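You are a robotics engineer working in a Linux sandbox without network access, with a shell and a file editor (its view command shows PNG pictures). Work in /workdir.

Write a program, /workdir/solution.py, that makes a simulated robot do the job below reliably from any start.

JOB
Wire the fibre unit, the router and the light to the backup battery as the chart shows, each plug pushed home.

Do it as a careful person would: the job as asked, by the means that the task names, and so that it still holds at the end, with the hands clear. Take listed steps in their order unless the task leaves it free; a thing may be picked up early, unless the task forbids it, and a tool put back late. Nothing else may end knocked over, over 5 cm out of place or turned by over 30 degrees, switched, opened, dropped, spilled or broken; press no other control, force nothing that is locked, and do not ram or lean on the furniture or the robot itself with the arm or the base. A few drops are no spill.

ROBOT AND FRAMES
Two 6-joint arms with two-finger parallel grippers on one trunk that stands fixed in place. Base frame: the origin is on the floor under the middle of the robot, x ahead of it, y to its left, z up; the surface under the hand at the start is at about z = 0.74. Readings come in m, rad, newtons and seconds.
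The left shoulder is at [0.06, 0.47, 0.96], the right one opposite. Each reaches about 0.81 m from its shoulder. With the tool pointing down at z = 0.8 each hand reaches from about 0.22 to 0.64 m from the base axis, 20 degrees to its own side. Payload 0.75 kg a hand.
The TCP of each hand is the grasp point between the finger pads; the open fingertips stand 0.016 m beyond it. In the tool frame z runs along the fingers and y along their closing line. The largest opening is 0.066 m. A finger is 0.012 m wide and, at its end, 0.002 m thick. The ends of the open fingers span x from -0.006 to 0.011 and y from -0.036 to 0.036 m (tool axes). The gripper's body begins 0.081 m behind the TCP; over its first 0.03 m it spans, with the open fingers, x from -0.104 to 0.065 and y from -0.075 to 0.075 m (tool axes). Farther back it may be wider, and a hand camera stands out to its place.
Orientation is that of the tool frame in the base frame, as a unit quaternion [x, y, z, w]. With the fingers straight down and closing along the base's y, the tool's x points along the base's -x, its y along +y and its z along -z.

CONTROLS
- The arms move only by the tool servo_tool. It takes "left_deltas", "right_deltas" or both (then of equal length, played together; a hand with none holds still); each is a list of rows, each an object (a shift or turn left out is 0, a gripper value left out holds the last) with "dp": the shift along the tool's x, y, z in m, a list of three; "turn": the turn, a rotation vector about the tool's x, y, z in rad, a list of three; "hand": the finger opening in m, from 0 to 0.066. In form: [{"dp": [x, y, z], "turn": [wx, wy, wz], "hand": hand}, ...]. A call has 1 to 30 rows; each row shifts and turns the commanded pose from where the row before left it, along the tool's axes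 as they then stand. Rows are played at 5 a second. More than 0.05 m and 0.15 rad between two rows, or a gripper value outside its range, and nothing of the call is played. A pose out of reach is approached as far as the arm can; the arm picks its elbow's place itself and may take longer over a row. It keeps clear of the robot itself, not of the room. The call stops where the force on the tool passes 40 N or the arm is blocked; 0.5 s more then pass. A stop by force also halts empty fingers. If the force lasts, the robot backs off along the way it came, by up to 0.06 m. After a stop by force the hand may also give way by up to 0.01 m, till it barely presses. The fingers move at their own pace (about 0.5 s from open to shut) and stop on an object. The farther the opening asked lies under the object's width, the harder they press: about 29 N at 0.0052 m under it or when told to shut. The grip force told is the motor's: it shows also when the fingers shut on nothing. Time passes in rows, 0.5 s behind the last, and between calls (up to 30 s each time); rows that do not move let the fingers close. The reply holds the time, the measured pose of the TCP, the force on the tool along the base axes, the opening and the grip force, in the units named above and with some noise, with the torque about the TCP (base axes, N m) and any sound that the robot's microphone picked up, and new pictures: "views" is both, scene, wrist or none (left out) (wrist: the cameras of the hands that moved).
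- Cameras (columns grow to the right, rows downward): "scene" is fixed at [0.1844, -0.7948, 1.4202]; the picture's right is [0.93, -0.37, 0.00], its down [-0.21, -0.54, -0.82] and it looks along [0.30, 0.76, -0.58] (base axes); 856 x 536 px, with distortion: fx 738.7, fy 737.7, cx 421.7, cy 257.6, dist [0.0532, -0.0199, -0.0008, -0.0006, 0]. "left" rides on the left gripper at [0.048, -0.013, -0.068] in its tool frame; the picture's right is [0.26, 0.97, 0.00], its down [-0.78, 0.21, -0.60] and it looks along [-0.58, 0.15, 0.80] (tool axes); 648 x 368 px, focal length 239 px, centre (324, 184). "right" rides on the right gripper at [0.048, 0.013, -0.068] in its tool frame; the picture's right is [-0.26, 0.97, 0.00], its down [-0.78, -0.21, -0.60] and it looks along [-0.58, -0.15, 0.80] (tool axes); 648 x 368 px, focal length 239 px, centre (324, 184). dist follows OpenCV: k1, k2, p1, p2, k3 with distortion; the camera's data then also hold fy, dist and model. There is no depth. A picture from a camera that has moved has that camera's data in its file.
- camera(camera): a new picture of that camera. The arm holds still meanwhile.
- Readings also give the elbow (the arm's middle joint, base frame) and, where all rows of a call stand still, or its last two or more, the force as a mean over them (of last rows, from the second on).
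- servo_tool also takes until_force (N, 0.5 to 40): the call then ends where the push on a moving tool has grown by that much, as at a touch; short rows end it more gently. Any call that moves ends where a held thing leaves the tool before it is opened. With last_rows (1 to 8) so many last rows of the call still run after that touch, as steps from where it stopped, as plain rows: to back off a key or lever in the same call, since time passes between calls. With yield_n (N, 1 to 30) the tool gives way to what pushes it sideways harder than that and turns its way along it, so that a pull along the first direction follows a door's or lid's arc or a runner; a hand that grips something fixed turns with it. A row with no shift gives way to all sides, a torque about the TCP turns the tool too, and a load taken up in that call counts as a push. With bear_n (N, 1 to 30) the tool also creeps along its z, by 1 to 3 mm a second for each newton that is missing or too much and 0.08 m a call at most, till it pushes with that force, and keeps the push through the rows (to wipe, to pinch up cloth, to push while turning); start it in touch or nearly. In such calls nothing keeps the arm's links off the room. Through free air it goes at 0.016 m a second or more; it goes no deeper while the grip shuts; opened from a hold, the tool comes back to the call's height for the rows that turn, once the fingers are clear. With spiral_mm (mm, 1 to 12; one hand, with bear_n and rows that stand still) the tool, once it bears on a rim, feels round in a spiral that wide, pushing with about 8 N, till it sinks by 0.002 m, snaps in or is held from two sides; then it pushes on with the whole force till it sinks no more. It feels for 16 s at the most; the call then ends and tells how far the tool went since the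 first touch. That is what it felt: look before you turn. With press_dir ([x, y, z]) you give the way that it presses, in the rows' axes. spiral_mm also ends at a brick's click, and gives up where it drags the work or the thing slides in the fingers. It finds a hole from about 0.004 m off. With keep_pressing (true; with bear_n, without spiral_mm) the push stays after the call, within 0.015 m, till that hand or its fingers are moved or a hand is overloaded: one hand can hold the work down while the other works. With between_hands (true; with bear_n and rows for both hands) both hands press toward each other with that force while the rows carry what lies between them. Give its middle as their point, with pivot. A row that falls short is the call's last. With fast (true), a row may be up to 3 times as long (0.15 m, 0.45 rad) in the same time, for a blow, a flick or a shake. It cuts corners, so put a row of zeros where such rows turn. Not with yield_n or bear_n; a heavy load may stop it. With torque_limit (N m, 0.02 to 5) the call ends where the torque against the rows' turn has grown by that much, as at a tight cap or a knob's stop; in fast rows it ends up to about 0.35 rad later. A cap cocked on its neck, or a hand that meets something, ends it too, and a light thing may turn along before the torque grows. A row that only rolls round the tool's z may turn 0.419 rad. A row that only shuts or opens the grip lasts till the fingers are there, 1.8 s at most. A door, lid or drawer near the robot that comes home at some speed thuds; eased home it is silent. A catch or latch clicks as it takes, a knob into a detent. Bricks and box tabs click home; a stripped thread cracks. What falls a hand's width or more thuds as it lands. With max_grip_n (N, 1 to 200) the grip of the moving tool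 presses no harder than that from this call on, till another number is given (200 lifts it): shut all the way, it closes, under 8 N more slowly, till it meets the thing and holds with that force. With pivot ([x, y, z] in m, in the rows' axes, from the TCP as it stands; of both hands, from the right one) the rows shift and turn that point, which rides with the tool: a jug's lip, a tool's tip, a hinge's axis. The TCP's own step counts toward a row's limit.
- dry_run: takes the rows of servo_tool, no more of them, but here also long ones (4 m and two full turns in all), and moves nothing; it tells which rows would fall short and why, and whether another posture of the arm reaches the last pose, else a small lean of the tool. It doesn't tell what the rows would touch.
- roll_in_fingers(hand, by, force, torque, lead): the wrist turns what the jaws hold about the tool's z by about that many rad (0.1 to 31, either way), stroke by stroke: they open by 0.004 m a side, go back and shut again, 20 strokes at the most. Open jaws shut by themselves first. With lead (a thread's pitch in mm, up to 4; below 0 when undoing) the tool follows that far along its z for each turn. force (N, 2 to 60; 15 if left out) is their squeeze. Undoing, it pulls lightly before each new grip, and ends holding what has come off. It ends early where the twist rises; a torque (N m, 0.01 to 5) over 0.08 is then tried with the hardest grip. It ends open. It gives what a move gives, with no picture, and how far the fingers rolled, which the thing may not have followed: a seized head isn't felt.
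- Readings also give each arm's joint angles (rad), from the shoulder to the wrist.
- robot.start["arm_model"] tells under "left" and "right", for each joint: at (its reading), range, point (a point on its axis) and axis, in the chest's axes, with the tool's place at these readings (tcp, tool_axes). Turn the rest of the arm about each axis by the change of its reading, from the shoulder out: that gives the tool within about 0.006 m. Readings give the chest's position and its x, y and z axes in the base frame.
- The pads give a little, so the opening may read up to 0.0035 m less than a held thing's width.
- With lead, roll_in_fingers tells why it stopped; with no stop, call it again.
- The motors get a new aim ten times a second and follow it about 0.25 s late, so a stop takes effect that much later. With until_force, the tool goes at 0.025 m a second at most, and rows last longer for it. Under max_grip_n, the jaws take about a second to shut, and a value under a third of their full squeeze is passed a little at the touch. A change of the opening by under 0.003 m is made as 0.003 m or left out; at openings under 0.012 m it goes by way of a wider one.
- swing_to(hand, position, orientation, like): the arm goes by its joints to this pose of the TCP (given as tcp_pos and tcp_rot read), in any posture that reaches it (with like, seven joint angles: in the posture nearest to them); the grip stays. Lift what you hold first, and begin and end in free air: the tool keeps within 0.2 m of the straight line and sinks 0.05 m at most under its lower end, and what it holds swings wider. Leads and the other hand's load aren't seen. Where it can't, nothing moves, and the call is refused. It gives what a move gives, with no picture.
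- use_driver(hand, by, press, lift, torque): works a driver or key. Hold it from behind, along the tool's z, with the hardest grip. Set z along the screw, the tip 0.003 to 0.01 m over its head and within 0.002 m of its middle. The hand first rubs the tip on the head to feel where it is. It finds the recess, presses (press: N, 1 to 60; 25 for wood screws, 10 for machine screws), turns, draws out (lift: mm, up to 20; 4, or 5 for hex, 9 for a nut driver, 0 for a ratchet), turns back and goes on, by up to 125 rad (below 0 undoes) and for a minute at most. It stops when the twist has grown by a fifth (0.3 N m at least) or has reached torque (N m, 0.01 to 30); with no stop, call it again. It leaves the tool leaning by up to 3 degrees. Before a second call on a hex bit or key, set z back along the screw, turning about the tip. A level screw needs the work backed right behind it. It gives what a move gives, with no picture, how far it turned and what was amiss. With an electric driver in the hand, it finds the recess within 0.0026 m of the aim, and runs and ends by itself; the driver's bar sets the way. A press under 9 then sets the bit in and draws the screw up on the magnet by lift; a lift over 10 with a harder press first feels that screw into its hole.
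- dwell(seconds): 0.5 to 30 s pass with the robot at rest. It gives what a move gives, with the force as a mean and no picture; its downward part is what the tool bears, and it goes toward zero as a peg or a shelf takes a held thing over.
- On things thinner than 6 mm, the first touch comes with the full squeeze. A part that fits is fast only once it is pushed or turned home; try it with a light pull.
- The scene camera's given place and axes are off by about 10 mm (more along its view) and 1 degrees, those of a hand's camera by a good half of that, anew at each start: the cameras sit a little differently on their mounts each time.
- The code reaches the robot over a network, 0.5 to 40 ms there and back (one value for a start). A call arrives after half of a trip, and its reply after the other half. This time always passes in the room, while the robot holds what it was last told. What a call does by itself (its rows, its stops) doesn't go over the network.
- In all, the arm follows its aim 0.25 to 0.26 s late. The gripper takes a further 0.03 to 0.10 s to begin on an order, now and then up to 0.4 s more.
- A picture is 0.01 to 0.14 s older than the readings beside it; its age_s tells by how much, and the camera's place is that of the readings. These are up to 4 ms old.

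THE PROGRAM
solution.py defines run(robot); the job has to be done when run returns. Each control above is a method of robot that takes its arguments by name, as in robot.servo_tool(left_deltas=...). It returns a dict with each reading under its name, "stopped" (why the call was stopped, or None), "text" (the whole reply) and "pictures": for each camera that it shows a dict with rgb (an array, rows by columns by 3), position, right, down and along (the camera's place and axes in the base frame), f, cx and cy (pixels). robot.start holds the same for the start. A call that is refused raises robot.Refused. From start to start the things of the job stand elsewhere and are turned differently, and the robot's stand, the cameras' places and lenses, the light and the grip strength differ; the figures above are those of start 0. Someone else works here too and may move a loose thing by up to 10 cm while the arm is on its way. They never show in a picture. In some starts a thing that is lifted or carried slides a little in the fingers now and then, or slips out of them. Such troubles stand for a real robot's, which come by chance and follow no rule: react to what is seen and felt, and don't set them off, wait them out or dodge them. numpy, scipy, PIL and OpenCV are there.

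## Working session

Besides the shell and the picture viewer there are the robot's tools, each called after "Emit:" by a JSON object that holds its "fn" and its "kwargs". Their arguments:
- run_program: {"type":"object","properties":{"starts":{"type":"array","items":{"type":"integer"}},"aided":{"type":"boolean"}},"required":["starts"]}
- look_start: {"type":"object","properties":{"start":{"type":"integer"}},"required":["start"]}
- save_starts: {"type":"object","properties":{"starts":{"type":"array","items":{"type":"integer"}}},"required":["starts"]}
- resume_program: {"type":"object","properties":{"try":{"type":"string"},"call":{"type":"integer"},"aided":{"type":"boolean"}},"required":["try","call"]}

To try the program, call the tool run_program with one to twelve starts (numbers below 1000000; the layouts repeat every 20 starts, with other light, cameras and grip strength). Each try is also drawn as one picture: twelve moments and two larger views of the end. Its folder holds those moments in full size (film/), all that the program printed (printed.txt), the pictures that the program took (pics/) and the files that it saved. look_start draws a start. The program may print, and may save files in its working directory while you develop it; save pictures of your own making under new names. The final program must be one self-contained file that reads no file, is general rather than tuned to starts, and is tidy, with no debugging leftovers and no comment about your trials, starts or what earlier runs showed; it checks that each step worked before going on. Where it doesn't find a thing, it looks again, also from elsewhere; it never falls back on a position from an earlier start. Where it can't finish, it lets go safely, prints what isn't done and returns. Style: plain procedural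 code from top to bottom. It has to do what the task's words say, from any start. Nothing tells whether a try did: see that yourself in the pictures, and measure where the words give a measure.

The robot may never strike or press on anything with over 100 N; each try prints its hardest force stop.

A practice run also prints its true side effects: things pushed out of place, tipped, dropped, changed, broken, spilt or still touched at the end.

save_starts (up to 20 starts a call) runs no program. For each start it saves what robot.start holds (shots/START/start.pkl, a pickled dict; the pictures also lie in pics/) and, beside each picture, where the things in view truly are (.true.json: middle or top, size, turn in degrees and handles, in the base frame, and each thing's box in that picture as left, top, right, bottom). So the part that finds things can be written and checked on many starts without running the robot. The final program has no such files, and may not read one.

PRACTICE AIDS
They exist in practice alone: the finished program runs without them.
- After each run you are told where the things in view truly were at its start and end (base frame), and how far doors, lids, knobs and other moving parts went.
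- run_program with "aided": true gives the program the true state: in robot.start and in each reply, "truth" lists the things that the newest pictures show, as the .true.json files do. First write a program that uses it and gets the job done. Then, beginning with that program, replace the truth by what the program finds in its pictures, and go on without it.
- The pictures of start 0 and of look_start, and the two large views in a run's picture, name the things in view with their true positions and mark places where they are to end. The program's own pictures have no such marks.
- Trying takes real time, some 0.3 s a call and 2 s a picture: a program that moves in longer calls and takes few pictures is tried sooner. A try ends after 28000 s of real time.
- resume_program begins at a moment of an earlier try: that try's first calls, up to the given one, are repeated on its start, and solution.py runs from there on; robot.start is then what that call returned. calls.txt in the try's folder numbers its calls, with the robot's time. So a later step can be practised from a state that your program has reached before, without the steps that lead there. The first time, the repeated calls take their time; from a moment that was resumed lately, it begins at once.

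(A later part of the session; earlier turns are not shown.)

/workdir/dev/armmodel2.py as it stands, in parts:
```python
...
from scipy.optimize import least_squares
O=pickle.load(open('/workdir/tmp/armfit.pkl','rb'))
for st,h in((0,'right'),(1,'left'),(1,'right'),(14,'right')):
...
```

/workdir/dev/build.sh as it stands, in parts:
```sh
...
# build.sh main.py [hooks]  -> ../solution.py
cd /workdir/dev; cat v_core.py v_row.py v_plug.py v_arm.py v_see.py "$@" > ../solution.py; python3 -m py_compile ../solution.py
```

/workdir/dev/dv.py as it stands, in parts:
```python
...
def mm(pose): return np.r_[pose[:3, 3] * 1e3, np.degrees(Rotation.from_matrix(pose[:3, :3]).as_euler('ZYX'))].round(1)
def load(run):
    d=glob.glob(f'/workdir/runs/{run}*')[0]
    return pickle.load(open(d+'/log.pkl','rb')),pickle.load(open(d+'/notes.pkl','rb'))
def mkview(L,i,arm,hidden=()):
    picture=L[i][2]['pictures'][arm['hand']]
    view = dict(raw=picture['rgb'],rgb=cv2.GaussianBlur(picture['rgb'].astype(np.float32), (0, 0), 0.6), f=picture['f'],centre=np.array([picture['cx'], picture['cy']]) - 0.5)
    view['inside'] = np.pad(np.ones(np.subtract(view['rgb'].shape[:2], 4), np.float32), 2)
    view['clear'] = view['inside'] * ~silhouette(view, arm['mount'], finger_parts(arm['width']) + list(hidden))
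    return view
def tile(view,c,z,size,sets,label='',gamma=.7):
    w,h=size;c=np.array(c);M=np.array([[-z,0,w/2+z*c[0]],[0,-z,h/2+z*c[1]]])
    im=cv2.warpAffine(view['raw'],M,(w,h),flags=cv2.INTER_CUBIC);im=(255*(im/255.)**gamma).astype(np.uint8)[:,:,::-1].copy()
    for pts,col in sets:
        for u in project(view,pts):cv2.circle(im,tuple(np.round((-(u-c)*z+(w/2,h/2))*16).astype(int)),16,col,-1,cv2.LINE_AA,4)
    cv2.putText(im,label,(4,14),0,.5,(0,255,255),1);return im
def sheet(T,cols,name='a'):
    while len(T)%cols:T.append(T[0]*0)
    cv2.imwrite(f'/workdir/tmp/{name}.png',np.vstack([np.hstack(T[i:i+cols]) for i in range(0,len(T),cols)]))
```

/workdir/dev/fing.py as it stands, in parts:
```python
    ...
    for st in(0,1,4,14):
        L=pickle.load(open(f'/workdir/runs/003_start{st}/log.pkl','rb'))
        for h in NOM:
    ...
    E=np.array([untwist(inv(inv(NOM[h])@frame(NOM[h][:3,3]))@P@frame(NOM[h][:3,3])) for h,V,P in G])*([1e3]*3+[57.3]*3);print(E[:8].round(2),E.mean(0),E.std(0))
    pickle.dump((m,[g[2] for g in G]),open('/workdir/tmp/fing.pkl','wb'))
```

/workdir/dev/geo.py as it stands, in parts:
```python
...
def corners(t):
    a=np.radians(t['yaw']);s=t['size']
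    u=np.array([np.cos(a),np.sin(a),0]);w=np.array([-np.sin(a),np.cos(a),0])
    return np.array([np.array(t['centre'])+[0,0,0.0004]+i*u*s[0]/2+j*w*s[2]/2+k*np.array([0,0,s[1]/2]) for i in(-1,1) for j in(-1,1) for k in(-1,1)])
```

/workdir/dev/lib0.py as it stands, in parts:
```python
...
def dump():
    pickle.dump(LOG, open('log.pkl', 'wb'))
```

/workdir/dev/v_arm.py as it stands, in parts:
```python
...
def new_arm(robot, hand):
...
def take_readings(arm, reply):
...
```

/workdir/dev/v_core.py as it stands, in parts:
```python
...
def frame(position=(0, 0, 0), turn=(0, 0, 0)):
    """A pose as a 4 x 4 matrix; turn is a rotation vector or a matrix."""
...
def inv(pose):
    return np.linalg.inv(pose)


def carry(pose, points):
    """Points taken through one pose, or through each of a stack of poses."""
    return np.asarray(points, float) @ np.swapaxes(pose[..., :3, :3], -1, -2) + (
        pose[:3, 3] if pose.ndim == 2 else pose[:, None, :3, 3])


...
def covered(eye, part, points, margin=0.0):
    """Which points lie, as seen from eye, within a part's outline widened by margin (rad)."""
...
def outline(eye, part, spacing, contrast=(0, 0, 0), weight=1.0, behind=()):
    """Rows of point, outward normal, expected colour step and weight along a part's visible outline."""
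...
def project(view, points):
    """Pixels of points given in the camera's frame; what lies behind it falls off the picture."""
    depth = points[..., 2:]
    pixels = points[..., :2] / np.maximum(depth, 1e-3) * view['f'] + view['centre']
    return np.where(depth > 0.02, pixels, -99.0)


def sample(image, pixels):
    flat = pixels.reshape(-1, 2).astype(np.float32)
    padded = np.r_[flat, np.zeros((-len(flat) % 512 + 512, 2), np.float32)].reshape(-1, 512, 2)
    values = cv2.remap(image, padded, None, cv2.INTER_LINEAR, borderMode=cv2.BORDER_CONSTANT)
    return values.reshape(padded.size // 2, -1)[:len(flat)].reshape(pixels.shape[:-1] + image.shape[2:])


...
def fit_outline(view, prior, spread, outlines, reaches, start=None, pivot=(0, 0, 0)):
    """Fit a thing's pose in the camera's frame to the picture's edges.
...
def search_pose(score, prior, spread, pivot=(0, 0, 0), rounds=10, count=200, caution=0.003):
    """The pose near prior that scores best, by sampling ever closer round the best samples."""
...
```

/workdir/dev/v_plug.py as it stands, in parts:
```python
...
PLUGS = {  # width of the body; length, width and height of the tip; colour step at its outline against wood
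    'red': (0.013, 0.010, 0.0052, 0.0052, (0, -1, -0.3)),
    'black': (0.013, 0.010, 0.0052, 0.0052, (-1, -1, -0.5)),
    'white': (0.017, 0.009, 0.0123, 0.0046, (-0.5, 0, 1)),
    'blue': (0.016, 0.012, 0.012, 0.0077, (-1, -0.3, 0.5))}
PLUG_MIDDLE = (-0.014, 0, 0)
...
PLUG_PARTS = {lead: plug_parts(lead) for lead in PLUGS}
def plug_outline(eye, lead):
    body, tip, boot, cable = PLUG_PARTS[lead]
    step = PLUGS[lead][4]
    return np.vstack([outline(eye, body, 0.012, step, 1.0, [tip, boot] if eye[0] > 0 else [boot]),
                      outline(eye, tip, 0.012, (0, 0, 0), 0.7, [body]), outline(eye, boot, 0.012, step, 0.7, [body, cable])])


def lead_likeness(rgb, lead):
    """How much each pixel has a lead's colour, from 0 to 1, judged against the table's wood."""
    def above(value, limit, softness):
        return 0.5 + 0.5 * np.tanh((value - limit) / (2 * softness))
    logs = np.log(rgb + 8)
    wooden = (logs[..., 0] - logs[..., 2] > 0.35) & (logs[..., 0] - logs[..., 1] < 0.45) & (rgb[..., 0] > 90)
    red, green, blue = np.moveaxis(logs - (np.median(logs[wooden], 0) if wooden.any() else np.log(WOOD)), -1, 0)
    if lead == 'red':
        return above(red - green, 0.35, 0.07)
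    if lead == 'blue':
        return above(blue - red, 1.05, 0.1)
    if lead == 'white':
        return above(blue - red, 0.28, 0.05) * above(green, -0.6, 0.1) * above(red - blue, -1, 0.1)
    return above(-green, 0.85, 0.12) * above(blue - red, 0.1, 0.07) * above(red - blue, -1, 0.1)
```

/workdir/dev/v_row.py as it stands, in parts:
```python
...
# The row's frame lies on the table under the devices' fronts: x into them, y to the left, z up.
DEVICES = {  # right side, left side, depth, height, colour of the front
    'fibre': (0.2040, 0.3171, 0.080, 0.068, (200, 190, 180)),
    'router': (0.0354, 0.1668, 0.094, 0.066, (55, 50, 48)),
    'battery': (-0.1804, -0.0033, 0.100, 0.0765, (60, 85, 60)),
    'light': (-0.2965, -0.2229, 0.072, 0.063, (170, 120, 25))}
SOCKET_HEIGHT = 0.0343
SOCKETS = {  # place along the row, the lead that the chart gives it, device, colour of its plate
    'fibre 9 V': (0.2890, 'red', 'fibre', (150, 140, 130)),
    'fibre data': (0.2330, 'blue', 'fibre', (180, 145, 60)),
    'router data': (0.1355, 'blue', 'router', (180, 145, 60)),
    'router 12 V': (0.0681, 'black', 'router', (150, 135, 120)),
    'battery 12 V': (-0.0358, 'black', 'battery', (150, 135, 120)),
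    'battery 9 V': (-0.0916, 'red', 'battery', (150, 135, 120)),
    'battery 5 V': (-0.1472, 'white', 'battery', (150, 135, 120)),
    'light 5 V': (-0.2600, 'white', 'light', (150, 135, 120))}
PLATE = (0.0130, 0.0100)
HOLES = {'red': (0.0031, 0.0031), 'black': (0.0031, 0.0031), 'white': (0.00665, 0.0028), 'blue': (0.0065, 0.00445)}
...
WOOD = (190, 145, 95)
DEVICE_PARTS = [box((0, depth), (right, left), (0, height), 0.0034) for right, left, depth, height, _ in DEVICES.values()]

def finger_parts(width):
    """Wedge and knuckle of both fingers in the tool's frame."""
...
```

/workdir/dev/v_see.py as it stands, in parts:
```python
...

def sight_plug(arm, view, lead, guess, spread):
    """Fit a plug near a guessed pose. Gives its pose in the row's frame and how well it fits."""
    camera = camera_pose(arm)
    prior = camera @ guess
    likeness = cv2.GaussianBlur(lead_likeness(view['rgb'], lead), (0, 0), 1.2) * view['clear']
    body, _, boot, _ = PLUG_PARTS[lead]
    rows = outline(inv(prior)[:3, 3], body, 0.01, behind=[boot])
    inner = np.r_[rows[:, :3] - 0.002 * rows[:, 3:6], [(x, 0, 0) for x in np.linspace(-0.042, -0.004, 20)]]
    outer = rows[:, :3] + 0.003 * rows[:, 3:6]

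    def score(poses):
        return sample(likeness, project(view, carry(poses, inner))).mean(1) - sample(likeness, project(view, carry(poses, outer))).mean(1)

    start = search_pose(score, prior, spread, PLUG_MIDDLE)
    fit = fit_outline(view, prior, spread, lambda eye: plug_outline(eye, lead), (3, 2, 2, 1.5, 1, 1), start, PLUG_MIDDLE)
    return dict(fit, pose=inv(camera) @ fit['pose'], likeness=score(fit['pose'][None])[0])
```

View /workdir/tmp/b.png

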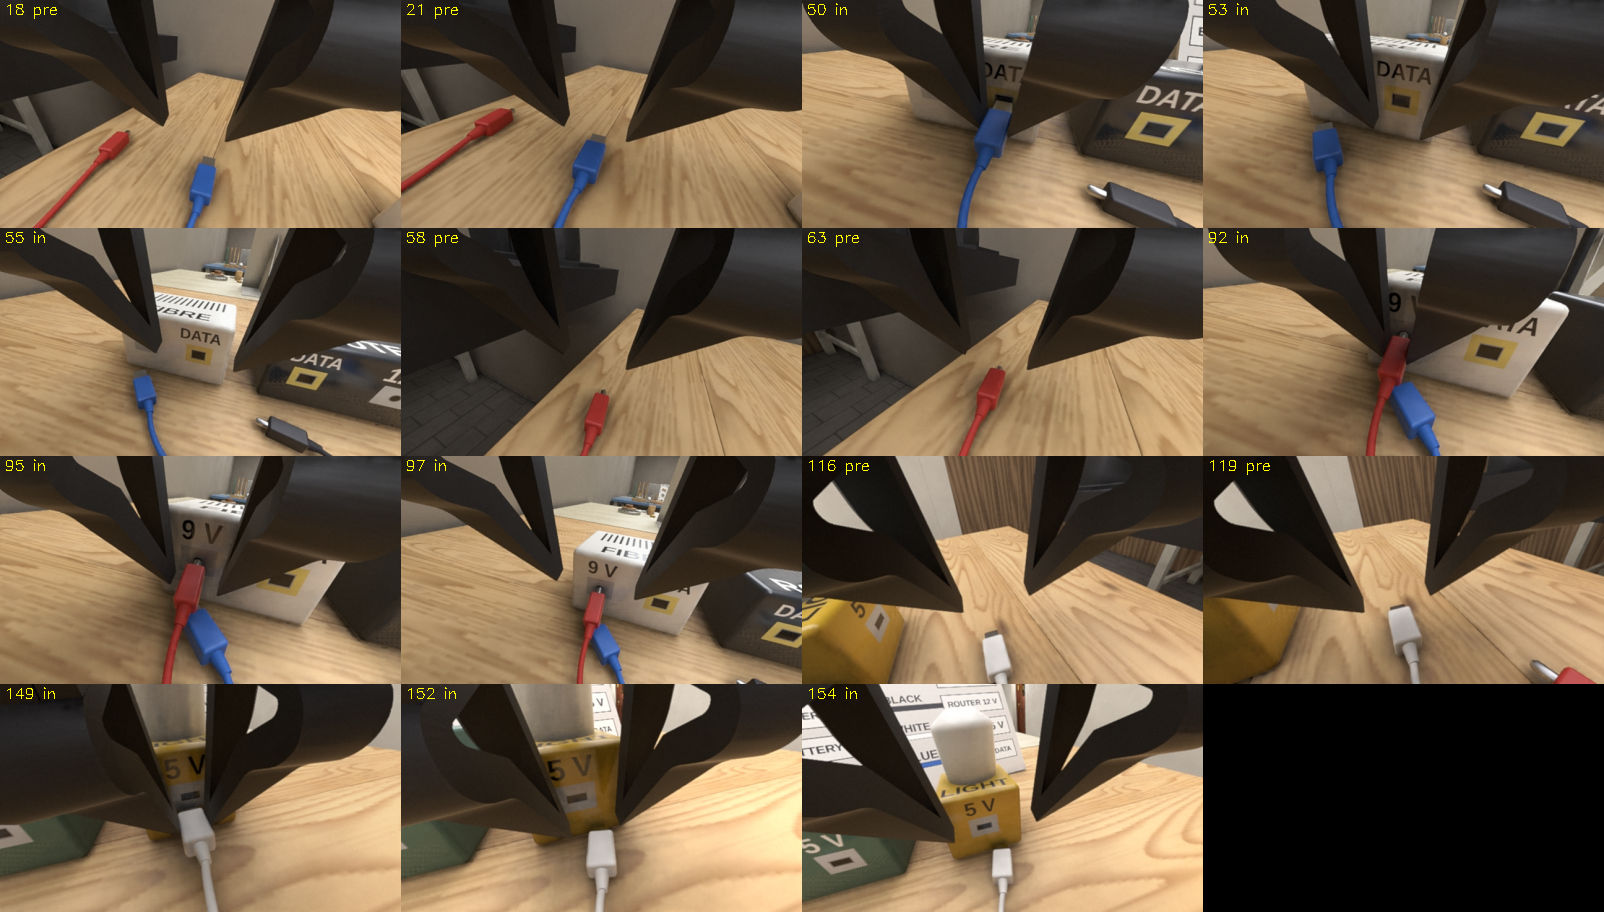

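View /workdir/tmp/a.png

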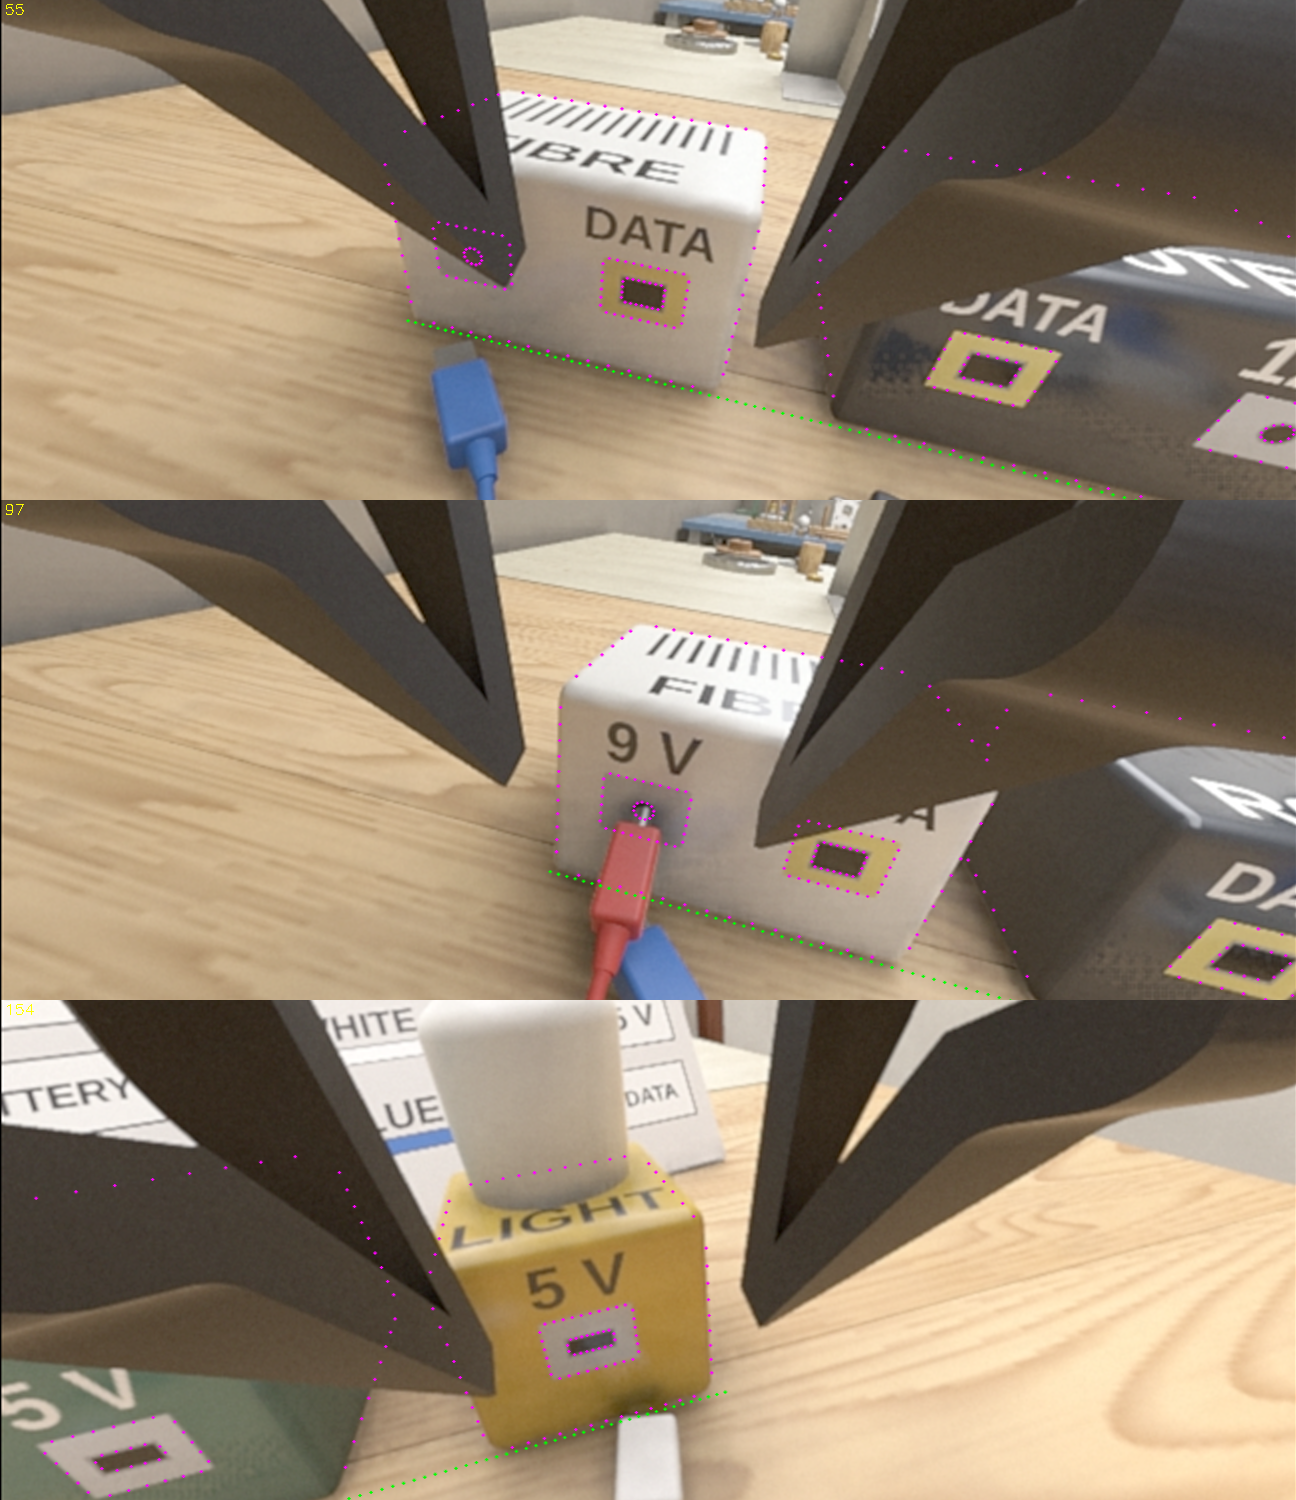

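```bash
cd /workdir/dev; cat > cal1.py <<'E'
from dv import *
import fing
m,PP=pickle.load(open('/workdir/tmp/fing.pkl','rb'))
O=pickle.load(open('/workdir/tmp/armfit.pkl','rb'));R=[]
ROWP={0:(.514,-.034),1:(.556,-.04),4:(.506,-.037),14:(.503,.012)}
for si,st in enumerate((0,1,4,14)):
    L=pickle.load(open(f'/workdir/runs/003_start{st}/log.pkl','rb'))
    for o in O:
        if o['st']!=st or o['f']['share']<.85 or o['f']['amount']<60:continue
        h=o['h'];i=[k for k,l in enumerate(L) if l[2].get('clock')==o['r']['clock']][0];mount=PP[si*2+(h=='right')]
        a=dict(hand=h,mount=mount,width=.066);v=mkview(L,i,a);C=o['f']['pose']
        for t in L[i][2]['truth']:
            if 'plug' not in t['name'] or t['tilt']!=90:continue
            lead=t['name'].split()[0];g=frame(np.subtract(t['centre'],(*ROWP[st],.74)),(0,0,np.radians(t['yaw']+90)))@frame((.013,0,0))
            P=C@g;d=np.linalg.norm(P[:3,3])
            if d>.22 or lead=='white' or sample(v['clear'],project(v,carry(P,np.array([[.01,0,0],[-.035,0,0],[-.012,.015,0],[-.012,-.015,0]])))).min()<1:continue
            camera_pose=lambda arm:C
            f=sight_plug(a,v,lead,g,[.01,.01,.003,.01,.01,.05])
            if f['share']<.85 or f['likeness']<.7:continue
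            f2=fit_outline(v,C@f['pose'],[.03,.03,.03,.01,.01,.05],lambda e:plug_outline(e,lead),(1,1,1),None,PLUG_MIDDLE);Q=inv(C)@f2['pose']
            R.append((st,lead,inv(C)[2,3]*1e3,d*1e3,Q[2,3]*1e3,*((carry(Q,[[-.013,0,0]])[0][:2]+ROWP[st]-t['centre'][:2])*1e3),t['centre'][1]))
for lead in('red','black','blue'):
    A=np.array([r[2:] for r in R if r[1]==lead]);print(lead,len(A))
    for lo,hi in((0,110),(110,150),(150,300)):
        B=A[(A[:,0]>lo)&(A[:,0]<=hi)]
        if len(B):print('  camz',B[:,0].mean().round(),len(B),'z',np.median(B[:,2]).round(1),B[:,2].std().round(1))
E
python3 cal1.py
```

```text
Traceback (most recent call last):
  File "/workdir/dev/cal1.py", line 18, in <module>
    f=sight_plug(a,v,lead,g,[.01,.01,.003,.01,.01,.05])
  File "<string>", line 101, in sight_plug
  File "<string>", line 28, in camera_pose
  File "<string>", line 70, in tool_pose
KeyError: 'belief'
```

```bash
cd /workdir/dev; sed -i 's/^from dv import \*/exec(open("dv.py").read())/' cal1.py; python3 cal1.py
```

```text
red 1
  camz 168.0 1 z -2.1 0.0
black 0Traceback (most recent call last):
  File "/workdir/dev/cal1.py", line 25, in <module>
    B=A[(A[:,0]>lo)&(A[:,0]<=hi)]
         ~^^^^^
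IndexError: too many indices for array: array is 1-dimensional, but 2 were indexed
```

```bash
cd /workdir/dev; cat > cal2.py <<'E'
exec(open("dv.py").read())
L,N=load('006_start0');T=[]
arms={n['arm']['hand']:n['arm'] for n in N[::-1]}
for i,lead,g in((18,'blue',(-.1258,.3071,96.5)),(21,'blue',(-.1258,.3071,96.5)),(58,'red',(-.2188,.3104,101)),(63,'red',(-.2188,.3104,101)),(116,'white',(-.0786,-.2294,-96.8)),(119,'white',(-.0786,-.2294,-96.8))):
    a=dict(arms['left' if i<100 else 'right']);take_readings(a,L[i][2]);v=mkview(L,i,a);C=camera_pose(a)
    f=sight_plug(a,v,lead,frame((g[0],g[1],.002),(0,0,np.radians(g[2]))),[.01,.01,.01,.005,.005,.05]);P=C@f['pose']
    print(i,mm(f['pose']),'cam',(inv(C)[:3,3]*1e3).round(1),f['share'],np.sqrt(np.diag(np.linalg.inv(f['information'][:3,:3])))*1e3)
    T.append(tile(v,project(v,carry(P,[[-.013,0,0]]))[0],4,(400,460),[(carry(P,plug_outline(inv(P)[:3,3],lead)[:,:3]),(0,255,0))],str(i)))
for n in N:
    if n['kind']!='held' or n['index'] not in(32,73,130):continue
    a=n['arm'];v=mkview(L,n['index'],a);v['clear']=v['inside'];P=a['mount']@n['held']@frame((-.002,0,-.002));lead=n['lead']
    def ol(e):
        r=plug_outline(e,lead);r[:,6:9]=0;return r
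    f=fit_outline(v,P,[.004,.001,.004,.01,.02,.01],ol,(4,3,3,2,2,1.5,1,1),None,PLUG_MIDDLE);P=f['pose']
    print(n['index'],mm(inv(n['held'])@inv(a['mount'])@P),f['share'])
    T.append(tile(v,project(v,carry(P,[[-.013,0,0]]))[0],4,(400,460),[(carry(P,plug_outline(inv(P)[:3,3],lead)[:,:3]),(0,255,0))],str(n['index'])))
sheet(T,5)
E
python3 cal2.py
```

```text
18 [-124.2  307.9    1.2   96.4   -0.    -0. ] cam [-110.1  215.3  107.2] 0.9999999999811321 [0.3458 0.0422 0.3877]
21 [-124.6  307.9    1.5   96.7   -0.1    0.1] cam [-97.6 221.4  79.9] 0.8517298187668579 [0.3096 0.0875 0.2735]
58 [-218.2  313.1   -0.5  100.7   -0.     0. ] cam [-192.8  224.9  104.9] 0.852458315811026 [0.5543 0.0775 0.6124]
63 [-221.2  319.1   -5.3  100.1   -0.     0.1] cam [-184.1  226.7   80.7] 0.6939202869316317 [0.7594 0.173  0.6166]
116 [ -77.1 -229.6    2.7  -96.7    0.    -0. ] cam [ -68.1 -147.4  113.3] 0.9100642398092064 [0.3966 0.0444 0.503 ]
119 [ -77.1 -228.9    3.6  -96.6    0.1    0.1] cam [ -60.6 -147.4   84. ] 0.8507223113828135 [0.3087 0.0442 0.2819]
32 [ 0.6  0.6 -4.1  0.3 -0.5 -0.2] 0.8636363636232782
73 [-0.6  0.1 -3.6  0.1  0.7 -0.2] 0.7124642117351125
130 [ 1.5 -0.3 -4.2 -0.5 -1.9  0. ] 0.8108108107986365
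```

View /workdir/tmp/a.png

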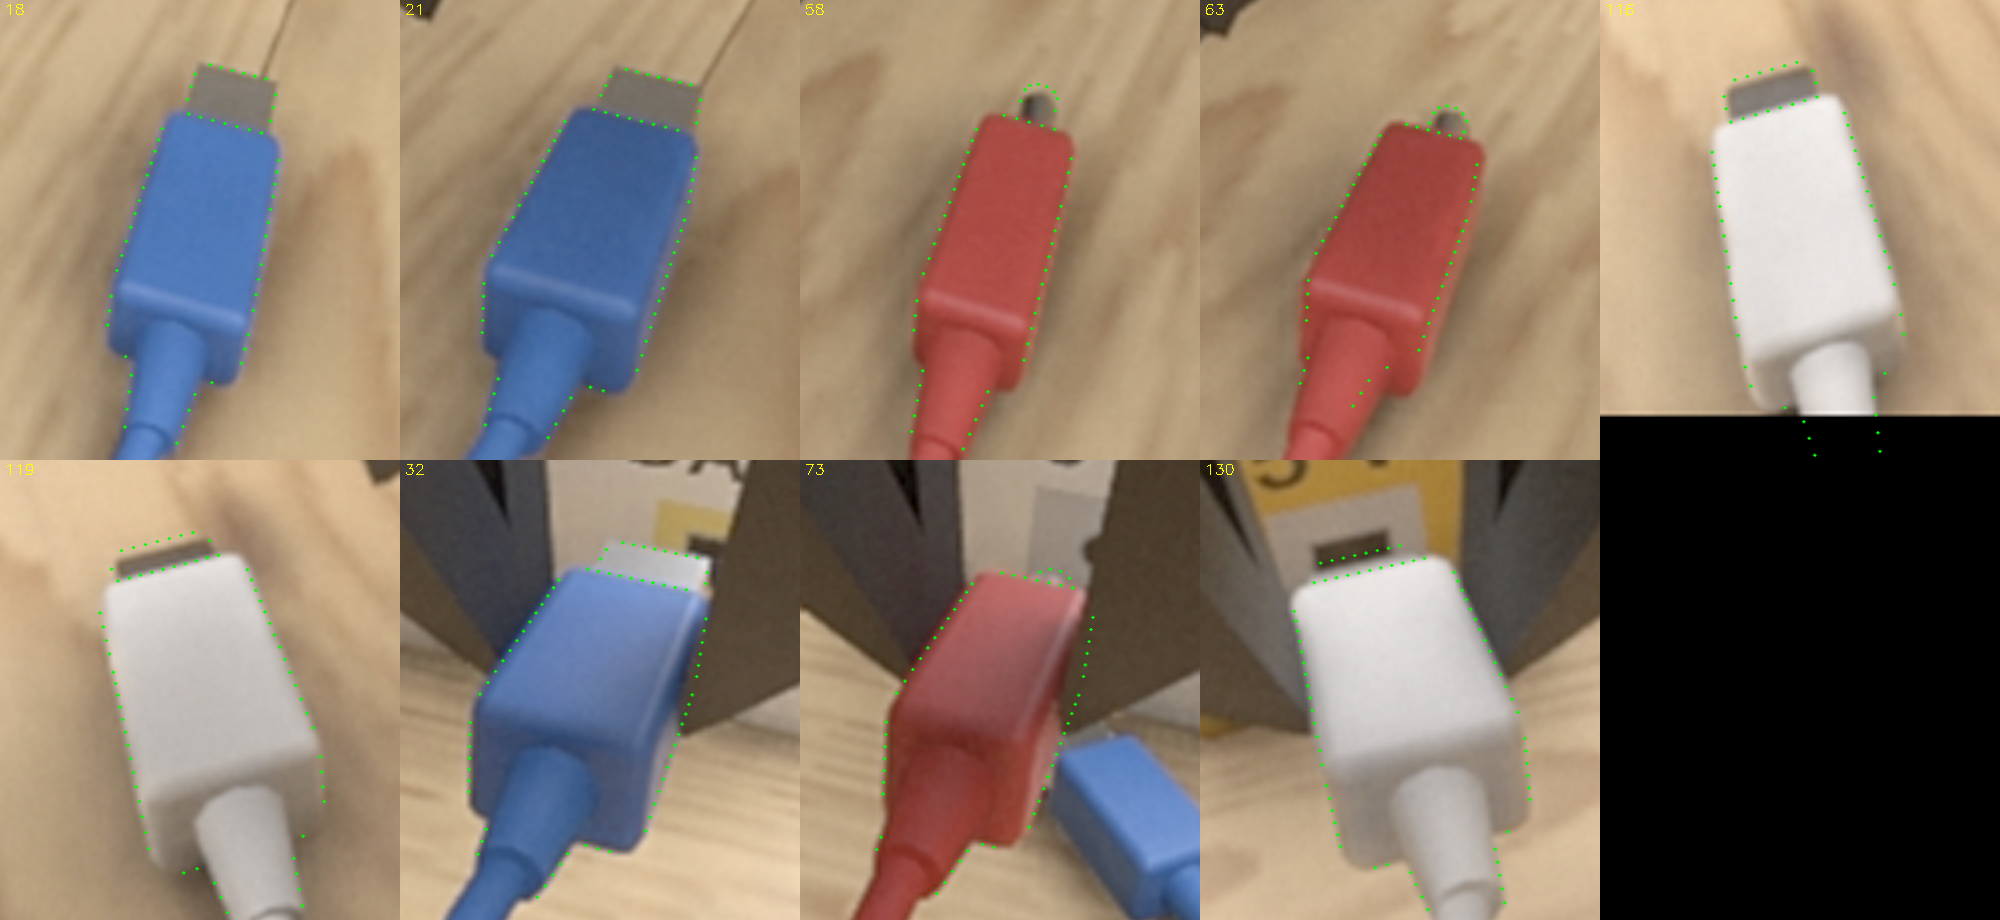

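```bash
cd /workdir/dev; cat > cal3.py <<'E'
exec(open("dv.py").read())
import types
m,PP=pickle.load(open('/workdir/tmp/fing.pkl','rb'))
O=pickle.load(open('/workdir/tmp/armfit.pkl','rb'));R=[]
ROWP={0:(.514,-.034),1:(.556,-.04),4:(.506,-.037),14:(.503,.012)}
for si,st in enumerate((0,1,4,14)):
    L=pickle.load(open(f'/workdir/runs/003_start{st}/log.pkl','rb'))
    for o in O:
        if o['st']!=st or o['f']['share']<.85:continue
        h=o['h'];i=[k for k,l in enumerate(L) if l[2].get('clock')==o['r']['clock']][0];mount=PP[si*2+(h=='right')]
        a=new_arm(types.SimpleNamespace(start=L[0][2]),h);take_readings(a,L[i][2]);a['mount']=mount;v=mkview(L,i,a);C=o['f']['pose'];obs=[]
        for t in L[0][2]['truth']:
            if 'plug' not in t['name'] or t['tilt']!=90:continue
            lead=t['name'].split()[0];g=frame(np.subtract(t['centre'],(*ROWP[st],.74)),(0,0,np.radians(t['yaw']+90)))@frame((.013,0,0))
            P=C@g;d=np.linalg.norm(P[:3,3])
            if d>.3 or sample(v['clear'],project(v,carry(P,np.array([[.02,0,0],[-.035,0,0],[-.012,.02,0],[-.012,-.02,0]])))).min()<1:continue
            camera_pose=lambda arm:C
            f=sight_plug(a,v,lead,g,[.012,.012,.0005,.01,.01,.05])
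            if f['share']<.6 or f['likeness']<.5:continue
            obs.append((lead,np.array([*t['centre'][:2],.7465]),carry(C@f['pose'],[[-.0138,0,0]])[0],carry(f['pose'],[[-.0138,0,0]])[0]))
        R.append(dict(st=st,h=h,arm={k:x for k,x in a.items() if k!='robot'},f=o['f'],piv=o['piv'],obs=obs,tag=o['tag'],i=i))
    A=np.array([np.r_[x[1][:2]-x[3][:2],inv(r['f']['pose'])[2,3]] for r in R if r['st']==st for x in r['obs']]);print(st,len(A),'row from plugs',A.mean(0),A.std(0), 'low cam',A[A[:,2]<.14].mean(0),'high',A[A[:,2]>=.14].mean(0))
pickle.dump(R,open('/workdir/tmp/cal3.pkl','wb'))
E
python3 cal3.py
```

```text
0 21 row from plugs [ 0.5046 -0.0376  0.1421] [0.0007 0.0032 0.0261] low cam [ 0.5046 -0.0379  0.1226] high [ 0.5047 -0.0372  0.1681]
1 39 row from plugs [ 0.5546 -0.0382  0.1468] [0.0013 0.0037 0.0313] low cam [ 0.5548 -0.0381  0.117 ] high [ 0.5544 -0.0384  0.175 ]
4 30 row from plugs [ 0.505  -0.039   0.1514] [0.0007 0.0034 0.0287] low cam [ 0.505  -0.0403  0.1188] high [ 0.5051 -0.0381  0.1732]
14 33 row from plugs [0.5045 0.0119 0.1509] [0.0013 0.0029 0.0249] low cam [0.5045 0.0115 0.127 ] high [0.5045 0.0122 0.1709]
```

```bash
cd /workdir/dev; cat > cal4.py <<'E'
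exec(open("dv.py").read())
from scipy.optimize import least_squares
R=pickle.load(open('/workdir/tmp/cal3.pkl','rb'));ST=[0,1,4,14]
D=[(ST.index(r['st']),inv(r['f']['pose']),x,r) for r in R for x in r['obs']]
def res(p,mode):
    o=[]
    for k,C,(lead,t,c,_),r in D:
        s=p[9] if mode>0 else 1
        eye=C[:3,3]*s;ray=C[:3,:3]@c
        hit=eye+ray*(p[8]-eye[2])/ray[2]
        o+=list((hit[:2]+p[2*k:2*k+2]-t[:2])*1e3)
    return np.array(o)
for mode in(0,1):
    s=least_squares(res,np.r_[[.5,0]*4,.0065,1],args=(mode,),loss='soft_l1');print(s.x,res(s.x,mode).reshape(-1,2).std(0))
e=res(s.x,1).reshape(-1,2)
for (k,C,(lead,t,c,_),r),x in list(zip(D,e))[:21]:print(r['h'],r['tag'],lead,t,(C[:3,3]*1e3).round(),x.round(1))
E
python3 cal4.py
```

```text
[ 0.5032 -0.0381  0.5524 -0.0387  0.5031 -0.0393  0.5029  0.0113  0.0033  1.    ] [0.9784 2.3619]
[ 0.5047 -0.0379  0.5543 -0.0383  0.5046 -0.0384  0.5044  0.0119  0.0045  1.0089] [0.9781 1.7223]
left dev blue [0.381  0.257  0.7465] [-198.  144.  173.] [-0.6 -1. ]
left dev blue [0.381  0.257  0.7465] [-201.   90.  162.] [ 0.1 -1.9]
left dev black [0.468  0.114  0.7465] [-201.   90.  162.] [ 0.6 -0.2]
left dev black [0.468  0.114  0.7465] [-140.   96.  105.] [ 0.6 -0.1]
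left dev blue [ 0.411  -0.016   0.7465] [-196.   45.  167.] [0.7 1.7]
left dev black [0.468  0.114  0.7465] [-140.   33.   94.] [ 0.1 -0.3]
left pick blue [ 0.411  -0.016   0.7465] [-150.  211.  121.] [0.1 0.6]
left pick blue [ 0.411  -0.016   0.7465] [-148.  109.  134.] [0.6 1.4]
left pick black [ 0.405  -0.171   0.7465] [-148.  109.  134.] [0.3 1.1]
left pick blue [0.381  0.257  0.7465] [-210.  212.  128.] [-0.4 -0.6]
left pick blue [0.381  0.257  0.7465] [-129.  152.  136.] [-1. -1.]
left pick red [0.289  0.26   0.7465] [-129.  152.  136.] [-1.5  0.1]
right dev white [ 0.427  -0.253   0.7465] [-187. -283.  195.] [ 0.6 -1.1]
right dev red [ 0.384  -0.243   0.7465] [-199. -145.  168.] [-0.  0.]
right dev white [ 0.427  -0.253   0.7465] [-199. -145.  168.] [-0.2 -0.2]
right dev white [ 0.427  -0.253   0.7465] [-132. -150.  110.] [ 0.2 -0.7]
right dev red [ 0.384  -0.243   0.7465] [-191.  -91.  178.] [-0.4  0.3]
right pick blue [ 0.411  -0.016   0.7465] [-142. -130.  124.] [0.9 2. ]
right pick black [0.468  0.114  0.7465] [-143.  -32.  140.] [ 0.2 -0.2]
right pick red [ 0.384  -0.243   0.7465] [-203. -146.  125.] [-1.1  0.7]
right pick white [ 0.427  -0.253   0.7465] [-203. -146.  125.] [-0.8  0.3]
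```

```bash
cd /workdir/dev; cat > cal4.py <<'E'
exec(open("dv.py").read())
from scipy.optimize import least_squares
R=pickle.load(open('/workdir/tmp/cal3.pkl','rb'));ST=[0,1,4,14]
TR={st:pickle.load(open(f'/workdir/shots/{st}/start.pkl','rb')) for st in ST}
import json
def head(st,t):
    J=json.load(open(f'/workdir/shots/{st}/pics/000_scene.true.json'));J=J if isinstance(J,list) else J['things']
    for x in J:
        if 'plug' in x['name'] and np.allclose(x['centre'][:2],t[:2]):return np.radians(x['yaw']+90)
D=[(ST.index(r['st']),inv(r['f']['pose']),x,r,head(r['st'],x[1])) for r in R for x in r['obs']]
D=[d for d in D if d[4] is not None];print(len(D))
def res(p,mode):
    o=[]
    for k,C,(lead,t,c,_),r,a in D:
        s=p[9] if mode>0 else 1
        eye=C[:3,3]*s;ray=C[:3,:3]@c
        hit=eye+ray*(p[8]-eye[2])/ray[2]
        o+=list((hit[:2]+p[2*k:2*k+2]-t[:2]+p[10+['red','black','white','blue'].index(lead)]*np.array([np.cos(a),np.sin(a)]))*1e3)
    return np.array(o)
for mode in(0,1):
    s=least_squares(res,np.r_[[.5,0]*4,.0065,1,0,0,0,0],args=(mode,),loss='soft_l1');print(s.x,res(s.x,mode).reshape(-1,2).std(0));print(np.sqrt(np.diag(np.linalg.pinv(s.jac.T@s.jac)))[8:10]*.6)
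E
python3 cal4.py
```

```text
123
[ 0.5036 -0.0375  0.5531 -0.0384  0.5037 -0.038   0.5033  0.0121  0.0041  1.0004  0.0021  0.0009  0.0014  0.0022] [0.9554 1.771 ]
[0.0001 0.    ]
[ 0.5046 -0.0379  0.5543 -0.0382  0.5046 -0.0379  0.5042  0.012   0.0046  1.0076  0.0003  0.0001  0.      0.0016] [0.969  1.4168]
[0.0001 0.0006]
```

```bash
cd /workdir/dev; python3 - <<'E'
import re
s=open('v_row.py').read()
a=s.index("DEVICES = {");b=s.index("PLATE = ")
s=s[:a]+'''DEVICES = {  # right side, left side, depth, height, colour of the front
    'fibre': (0.2052, 0.3190, 0.080, 0.070, (200, 190, 180)),
    'router': (0.0356, 0.1678, 0.095, 0.068, (55, 50, 48)),
    'battery': (-0.1815, -0.0033, 0.100, 0.0785, (60, 85, 60)),
    'light': (-0.2983, -0.2242, 0.072, 0.065, (170, 120, 25))}
SOCKET_HEIGHT = 0.0361
SOCKETS = {  # place along the row, the lead that the chart gives it, device, colour of its plate
    'fibre 9 V': (0.2907, 'red', 'fibre', (150, 140, 130)),
    'fibre data': (0.2345, 'blue', 'fibre', (180, 145, 60)),
    'router data': (0.1363, 'blue', 'router', (180, 145, 60)),
    'router 12 V': (0.0685, 'black', 'router', (150, 135, 120)),
    'battery 12 V': (-0.0360, 'black', 'battery', (150, 135, 120)),
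    'battery 9 V': (-0.0921, 'red', 'battery', (150, 135, 120)),
    'battery 5 V': (-0.1481, 'white', 'battery', (150, 135, 120)),
    'light 5 V': (-0.2616, 'white', 'light', (150, 135, 120))}
'''+s[b:]
s=s.replace("(right, left), (0, height), 0.0034)","(right, left), (0.0016, height), 0.0034)")
open('v_row.py','w').write(s)
s=open('v_plug.py').read()
s=s.replace("(0, -1, -0.3)),","(0.6, -1, -0.1)),").replace("(-1, -0.3, 0.5))}","(-1, -0.2, 0.9))}")
s=s.replace('''    return np.vstack([outline(eye, body, 0.012, step, 1.0, [tip, boot] if eye[0] > 0 else [boot]),
                      outline(eye, tip, 0.012, (0, 0, 0), 0.7, [body]), outline(eye, boot, 0.012, step, 0.7, [body, cable])])''','''    rows = outline(eye, body, 0.012, step, 1.0, [tip, boot] if eye[0] > 0 else [boot])
    mirroring = (np.abs(rows[:, 4]) > 0.93) & (rows[:, 2] < -0.004)  # a side seen at a slant takes the table's colour
    return np.vstack([rows[~mirroring], outline(eye, tip, 0.012, (0, 0, 0), 0.5, [body]),
                      outline(eye, boot, 0.012, step, 0.7, [body, cable])])''')
open('v_plug.py','w').write(s)
s=open('v_see.py').read()
a=s.index("def sight_plug")
s=s[:a]+'''def fit_plug(view, lead, prior, spread, hiders=()):
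    """Fit a plug's pose in the camera's frame; hiders are parts, in that frame, that may cover it."""
    def in_sight(pose, points):
        return ~np.any([np.zeros(len(points), bool)] + [covered(np.zeros(3), part, carry(pose, points), 0.008) for part in hiders], 0)

    def outlines(eye):
        rows = plug_outline(eye, lead)
        return rows[in_sight(start, rows[:, :3])]

    likeness = cv2.GaussianBlur(lead_likeness(view['rgb'], lead), (0, 0), 1.2) * view['clear']
    body, _, boot, _ = PLUG_PARTS[lead]
    rows = outline(inv(prior)[:3, 3], body, 0.01, behind=[boot])
    inner = np.r_[rows[:, :3] - 0.002 * rows[:, 3:6], [(x, 0, 0) for x in np.linspace(-0.042, -0.004, 20)]]
    outer = rows[:, :3] + 0.002 * rows[:, 3:6]
    inner, outer = inner[in_sight(prior, inner)], outer[in_sight(prior, outer)]

    def score(poses):
        return sample(likeness, project(view, carry(poses, inner))).mean(1) - sample(likeness, project(view, carry(poses, outer))).mean(1)

    start = search_pose(score, prior, spread, PLUG_MIDDLE)
    fits = [fit_outline(view, prior, spread, outlines, (4, 3, 2, 1.5, 1, 1), pose, PLUG_MIDDLE) for pose in (start, prior)]
    fits = [dict(fit, likeness=score(fit['pose'][None])[0]) for fit in fits]
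    return max(fits, key=lambda fit: fit['share'] + fit['likeness'])


def sight_plug(arm, view, lead, guess, spread):
    """Fit a plug near a guessed pose in the row's frame."""
    camera = camera_pose(arm)
    fit = fit_plug(view, lead, camera @ guess, spread)
    return dict(fit, pose=inv(camera) @ fit['pose'])


def sight_held(arm, view, lead, held):
    """Fit the plug between the fingers, in the tool's frame."""
    eye = inv(arm['mount'])[:3, 3]
    fingers = [(carry(arm['mount'], corners), 0.0) for corners, _ in finger_parts(arm['width'])[:2]
               if lead == 'black' or corners[0, 1] * eye[1] > 0]
    fit = fit_plug(dict(view, clear=view['inside']), lead, arm['mount'] @ held, (0.002, 0.0004, 0.002, 0.01, 0.04, 0.012), fingers)
    return dict(fit, pose=inv(arm['mount']) @ fit['pose'])
'''
open('v_see.py','w').write(s)
E
cat > cal2.py <<'E'
exec(open("dv.py").read())
L,N=load('006_start0');T=[]
arms={n['arm']['hand']:n['arm'] for n in N[::-1]}
for i,lead,g in((18,'blue',(-.1258,.3071,96.5)),(21,'blue',(-.1258,.3071,96.5)),(58,'red',(-.2188,.3104,101)),(63,'red',(-.2188,.3104,101)),(116,'white',(-.0786,-.2294,-96.8)),(119,'white',(-.0786,-.2294,-96.8))):
    a=dict(arms['left' if i<100 else 'right']);take_readings(a,L[i][2]);v=mkview(L,i,a);C=camera_pose(a)
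    f=sight_plug(a,v,lead,frame((g[0],g[1],.004),(0,0,np.radians(g[2]))),[.01,.01,.004,.01,.01,.05]);P=C@f['pose']
    print(i,mm(f['pose']),round(f['share'],2),round(f['likeness'],2),np.sqrt(np.diag(np.linalg.inv(f['information'][:3,:3])))*1e3)
    T.append(tile(v,project(v,carry(P,[[-.013,0,0]]))[0],4,(330,420),[(carry(P,plug_outline(inv(P)[:3,3],lead)[:,:3]),(0,255,0))],str(i)))
for n in N:
    if n['kind']!='held':continue
    a=n['arm'];v=mkview(L,n['index'],a);lead=n['lead']
    f=sight_held(a,v,lead,n['held']);P=a['mount']@f['pose']
    print(n['index'],mm(inv(n['held'])@f['pose']@frame((.01,0,0))),round(f['share'],2),round(f['likeness'],2))
    if n['index'] in(32,36,73,77,130,134):T.append(tile(v,project(v,carry(P,[[-.013,0,0]]))[0],4,(330,420),[(carry(P,plug_outline(inv(P)[:3,3],lead)[:,:3]),(0,255,0))],str(n['index'])))
sheet(T,6)
E
python3 cal2.py
```

```text
18 [-124.1  307.7    1.5   96.4    0.1   -0. ] 1.0 0.98 [0.3227 0.0411 0.374 ]
21 [-124.5  307.7    1.7   96.7   -0.1    0.1] 1.0 0.97 [0.2801 0.0852 0.261 ]
58 [-217.6  311.5    1.3  100.9    0.     0.1] 0.95 0.98 [0.6055 0.094  0.6824]
63 [-217.6  311.5    1.6  100.8    0.     0.1] 0.96 0.98 [0.4077 0.1186 0.3861]
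116 [ -77.1 -229.5    2.7  -96.6    0.1    0. ] 0.93 0.72 [0.3977 0.0441 0.5016]
119 [ -77.3 -229.4    3.1  -96.7    0.1    0.1] 0.89 0.82 [0.3805 0.0695 0.3607]
32 [10.2  0.5 -3.9  0.4  0.3 -0.1] 1.0 0.73
34 [10.2  0.5 -3.9  0.5  0.1 -0.1] 1.0 0.76
36 [ 9.9  0.5 -3.7  0.5  0.3 -0.1] 1.0 0.84
73 [ 9.2  0.2 -3.8  0.4  1.5 -0. ] 0.79 0.94
75 [ 9.   0.2 -3.8  0.5  1.6 -0.1] 0.73 0.95
77 [ 8.7  0.2 -2.6  0.9 -1.3 -0. ] 0.87 0.96
130 [10.5  0.  -2.8 -0.7 -0.   0. ] 0.55 0.78
132 [11.3 -0.1 -4.  -0.1  0.2 -0.1] 0.66 0.79
134 [10.3  0.1 -3.3 -0.1  0.  -0.1] 0.86 0.77
```

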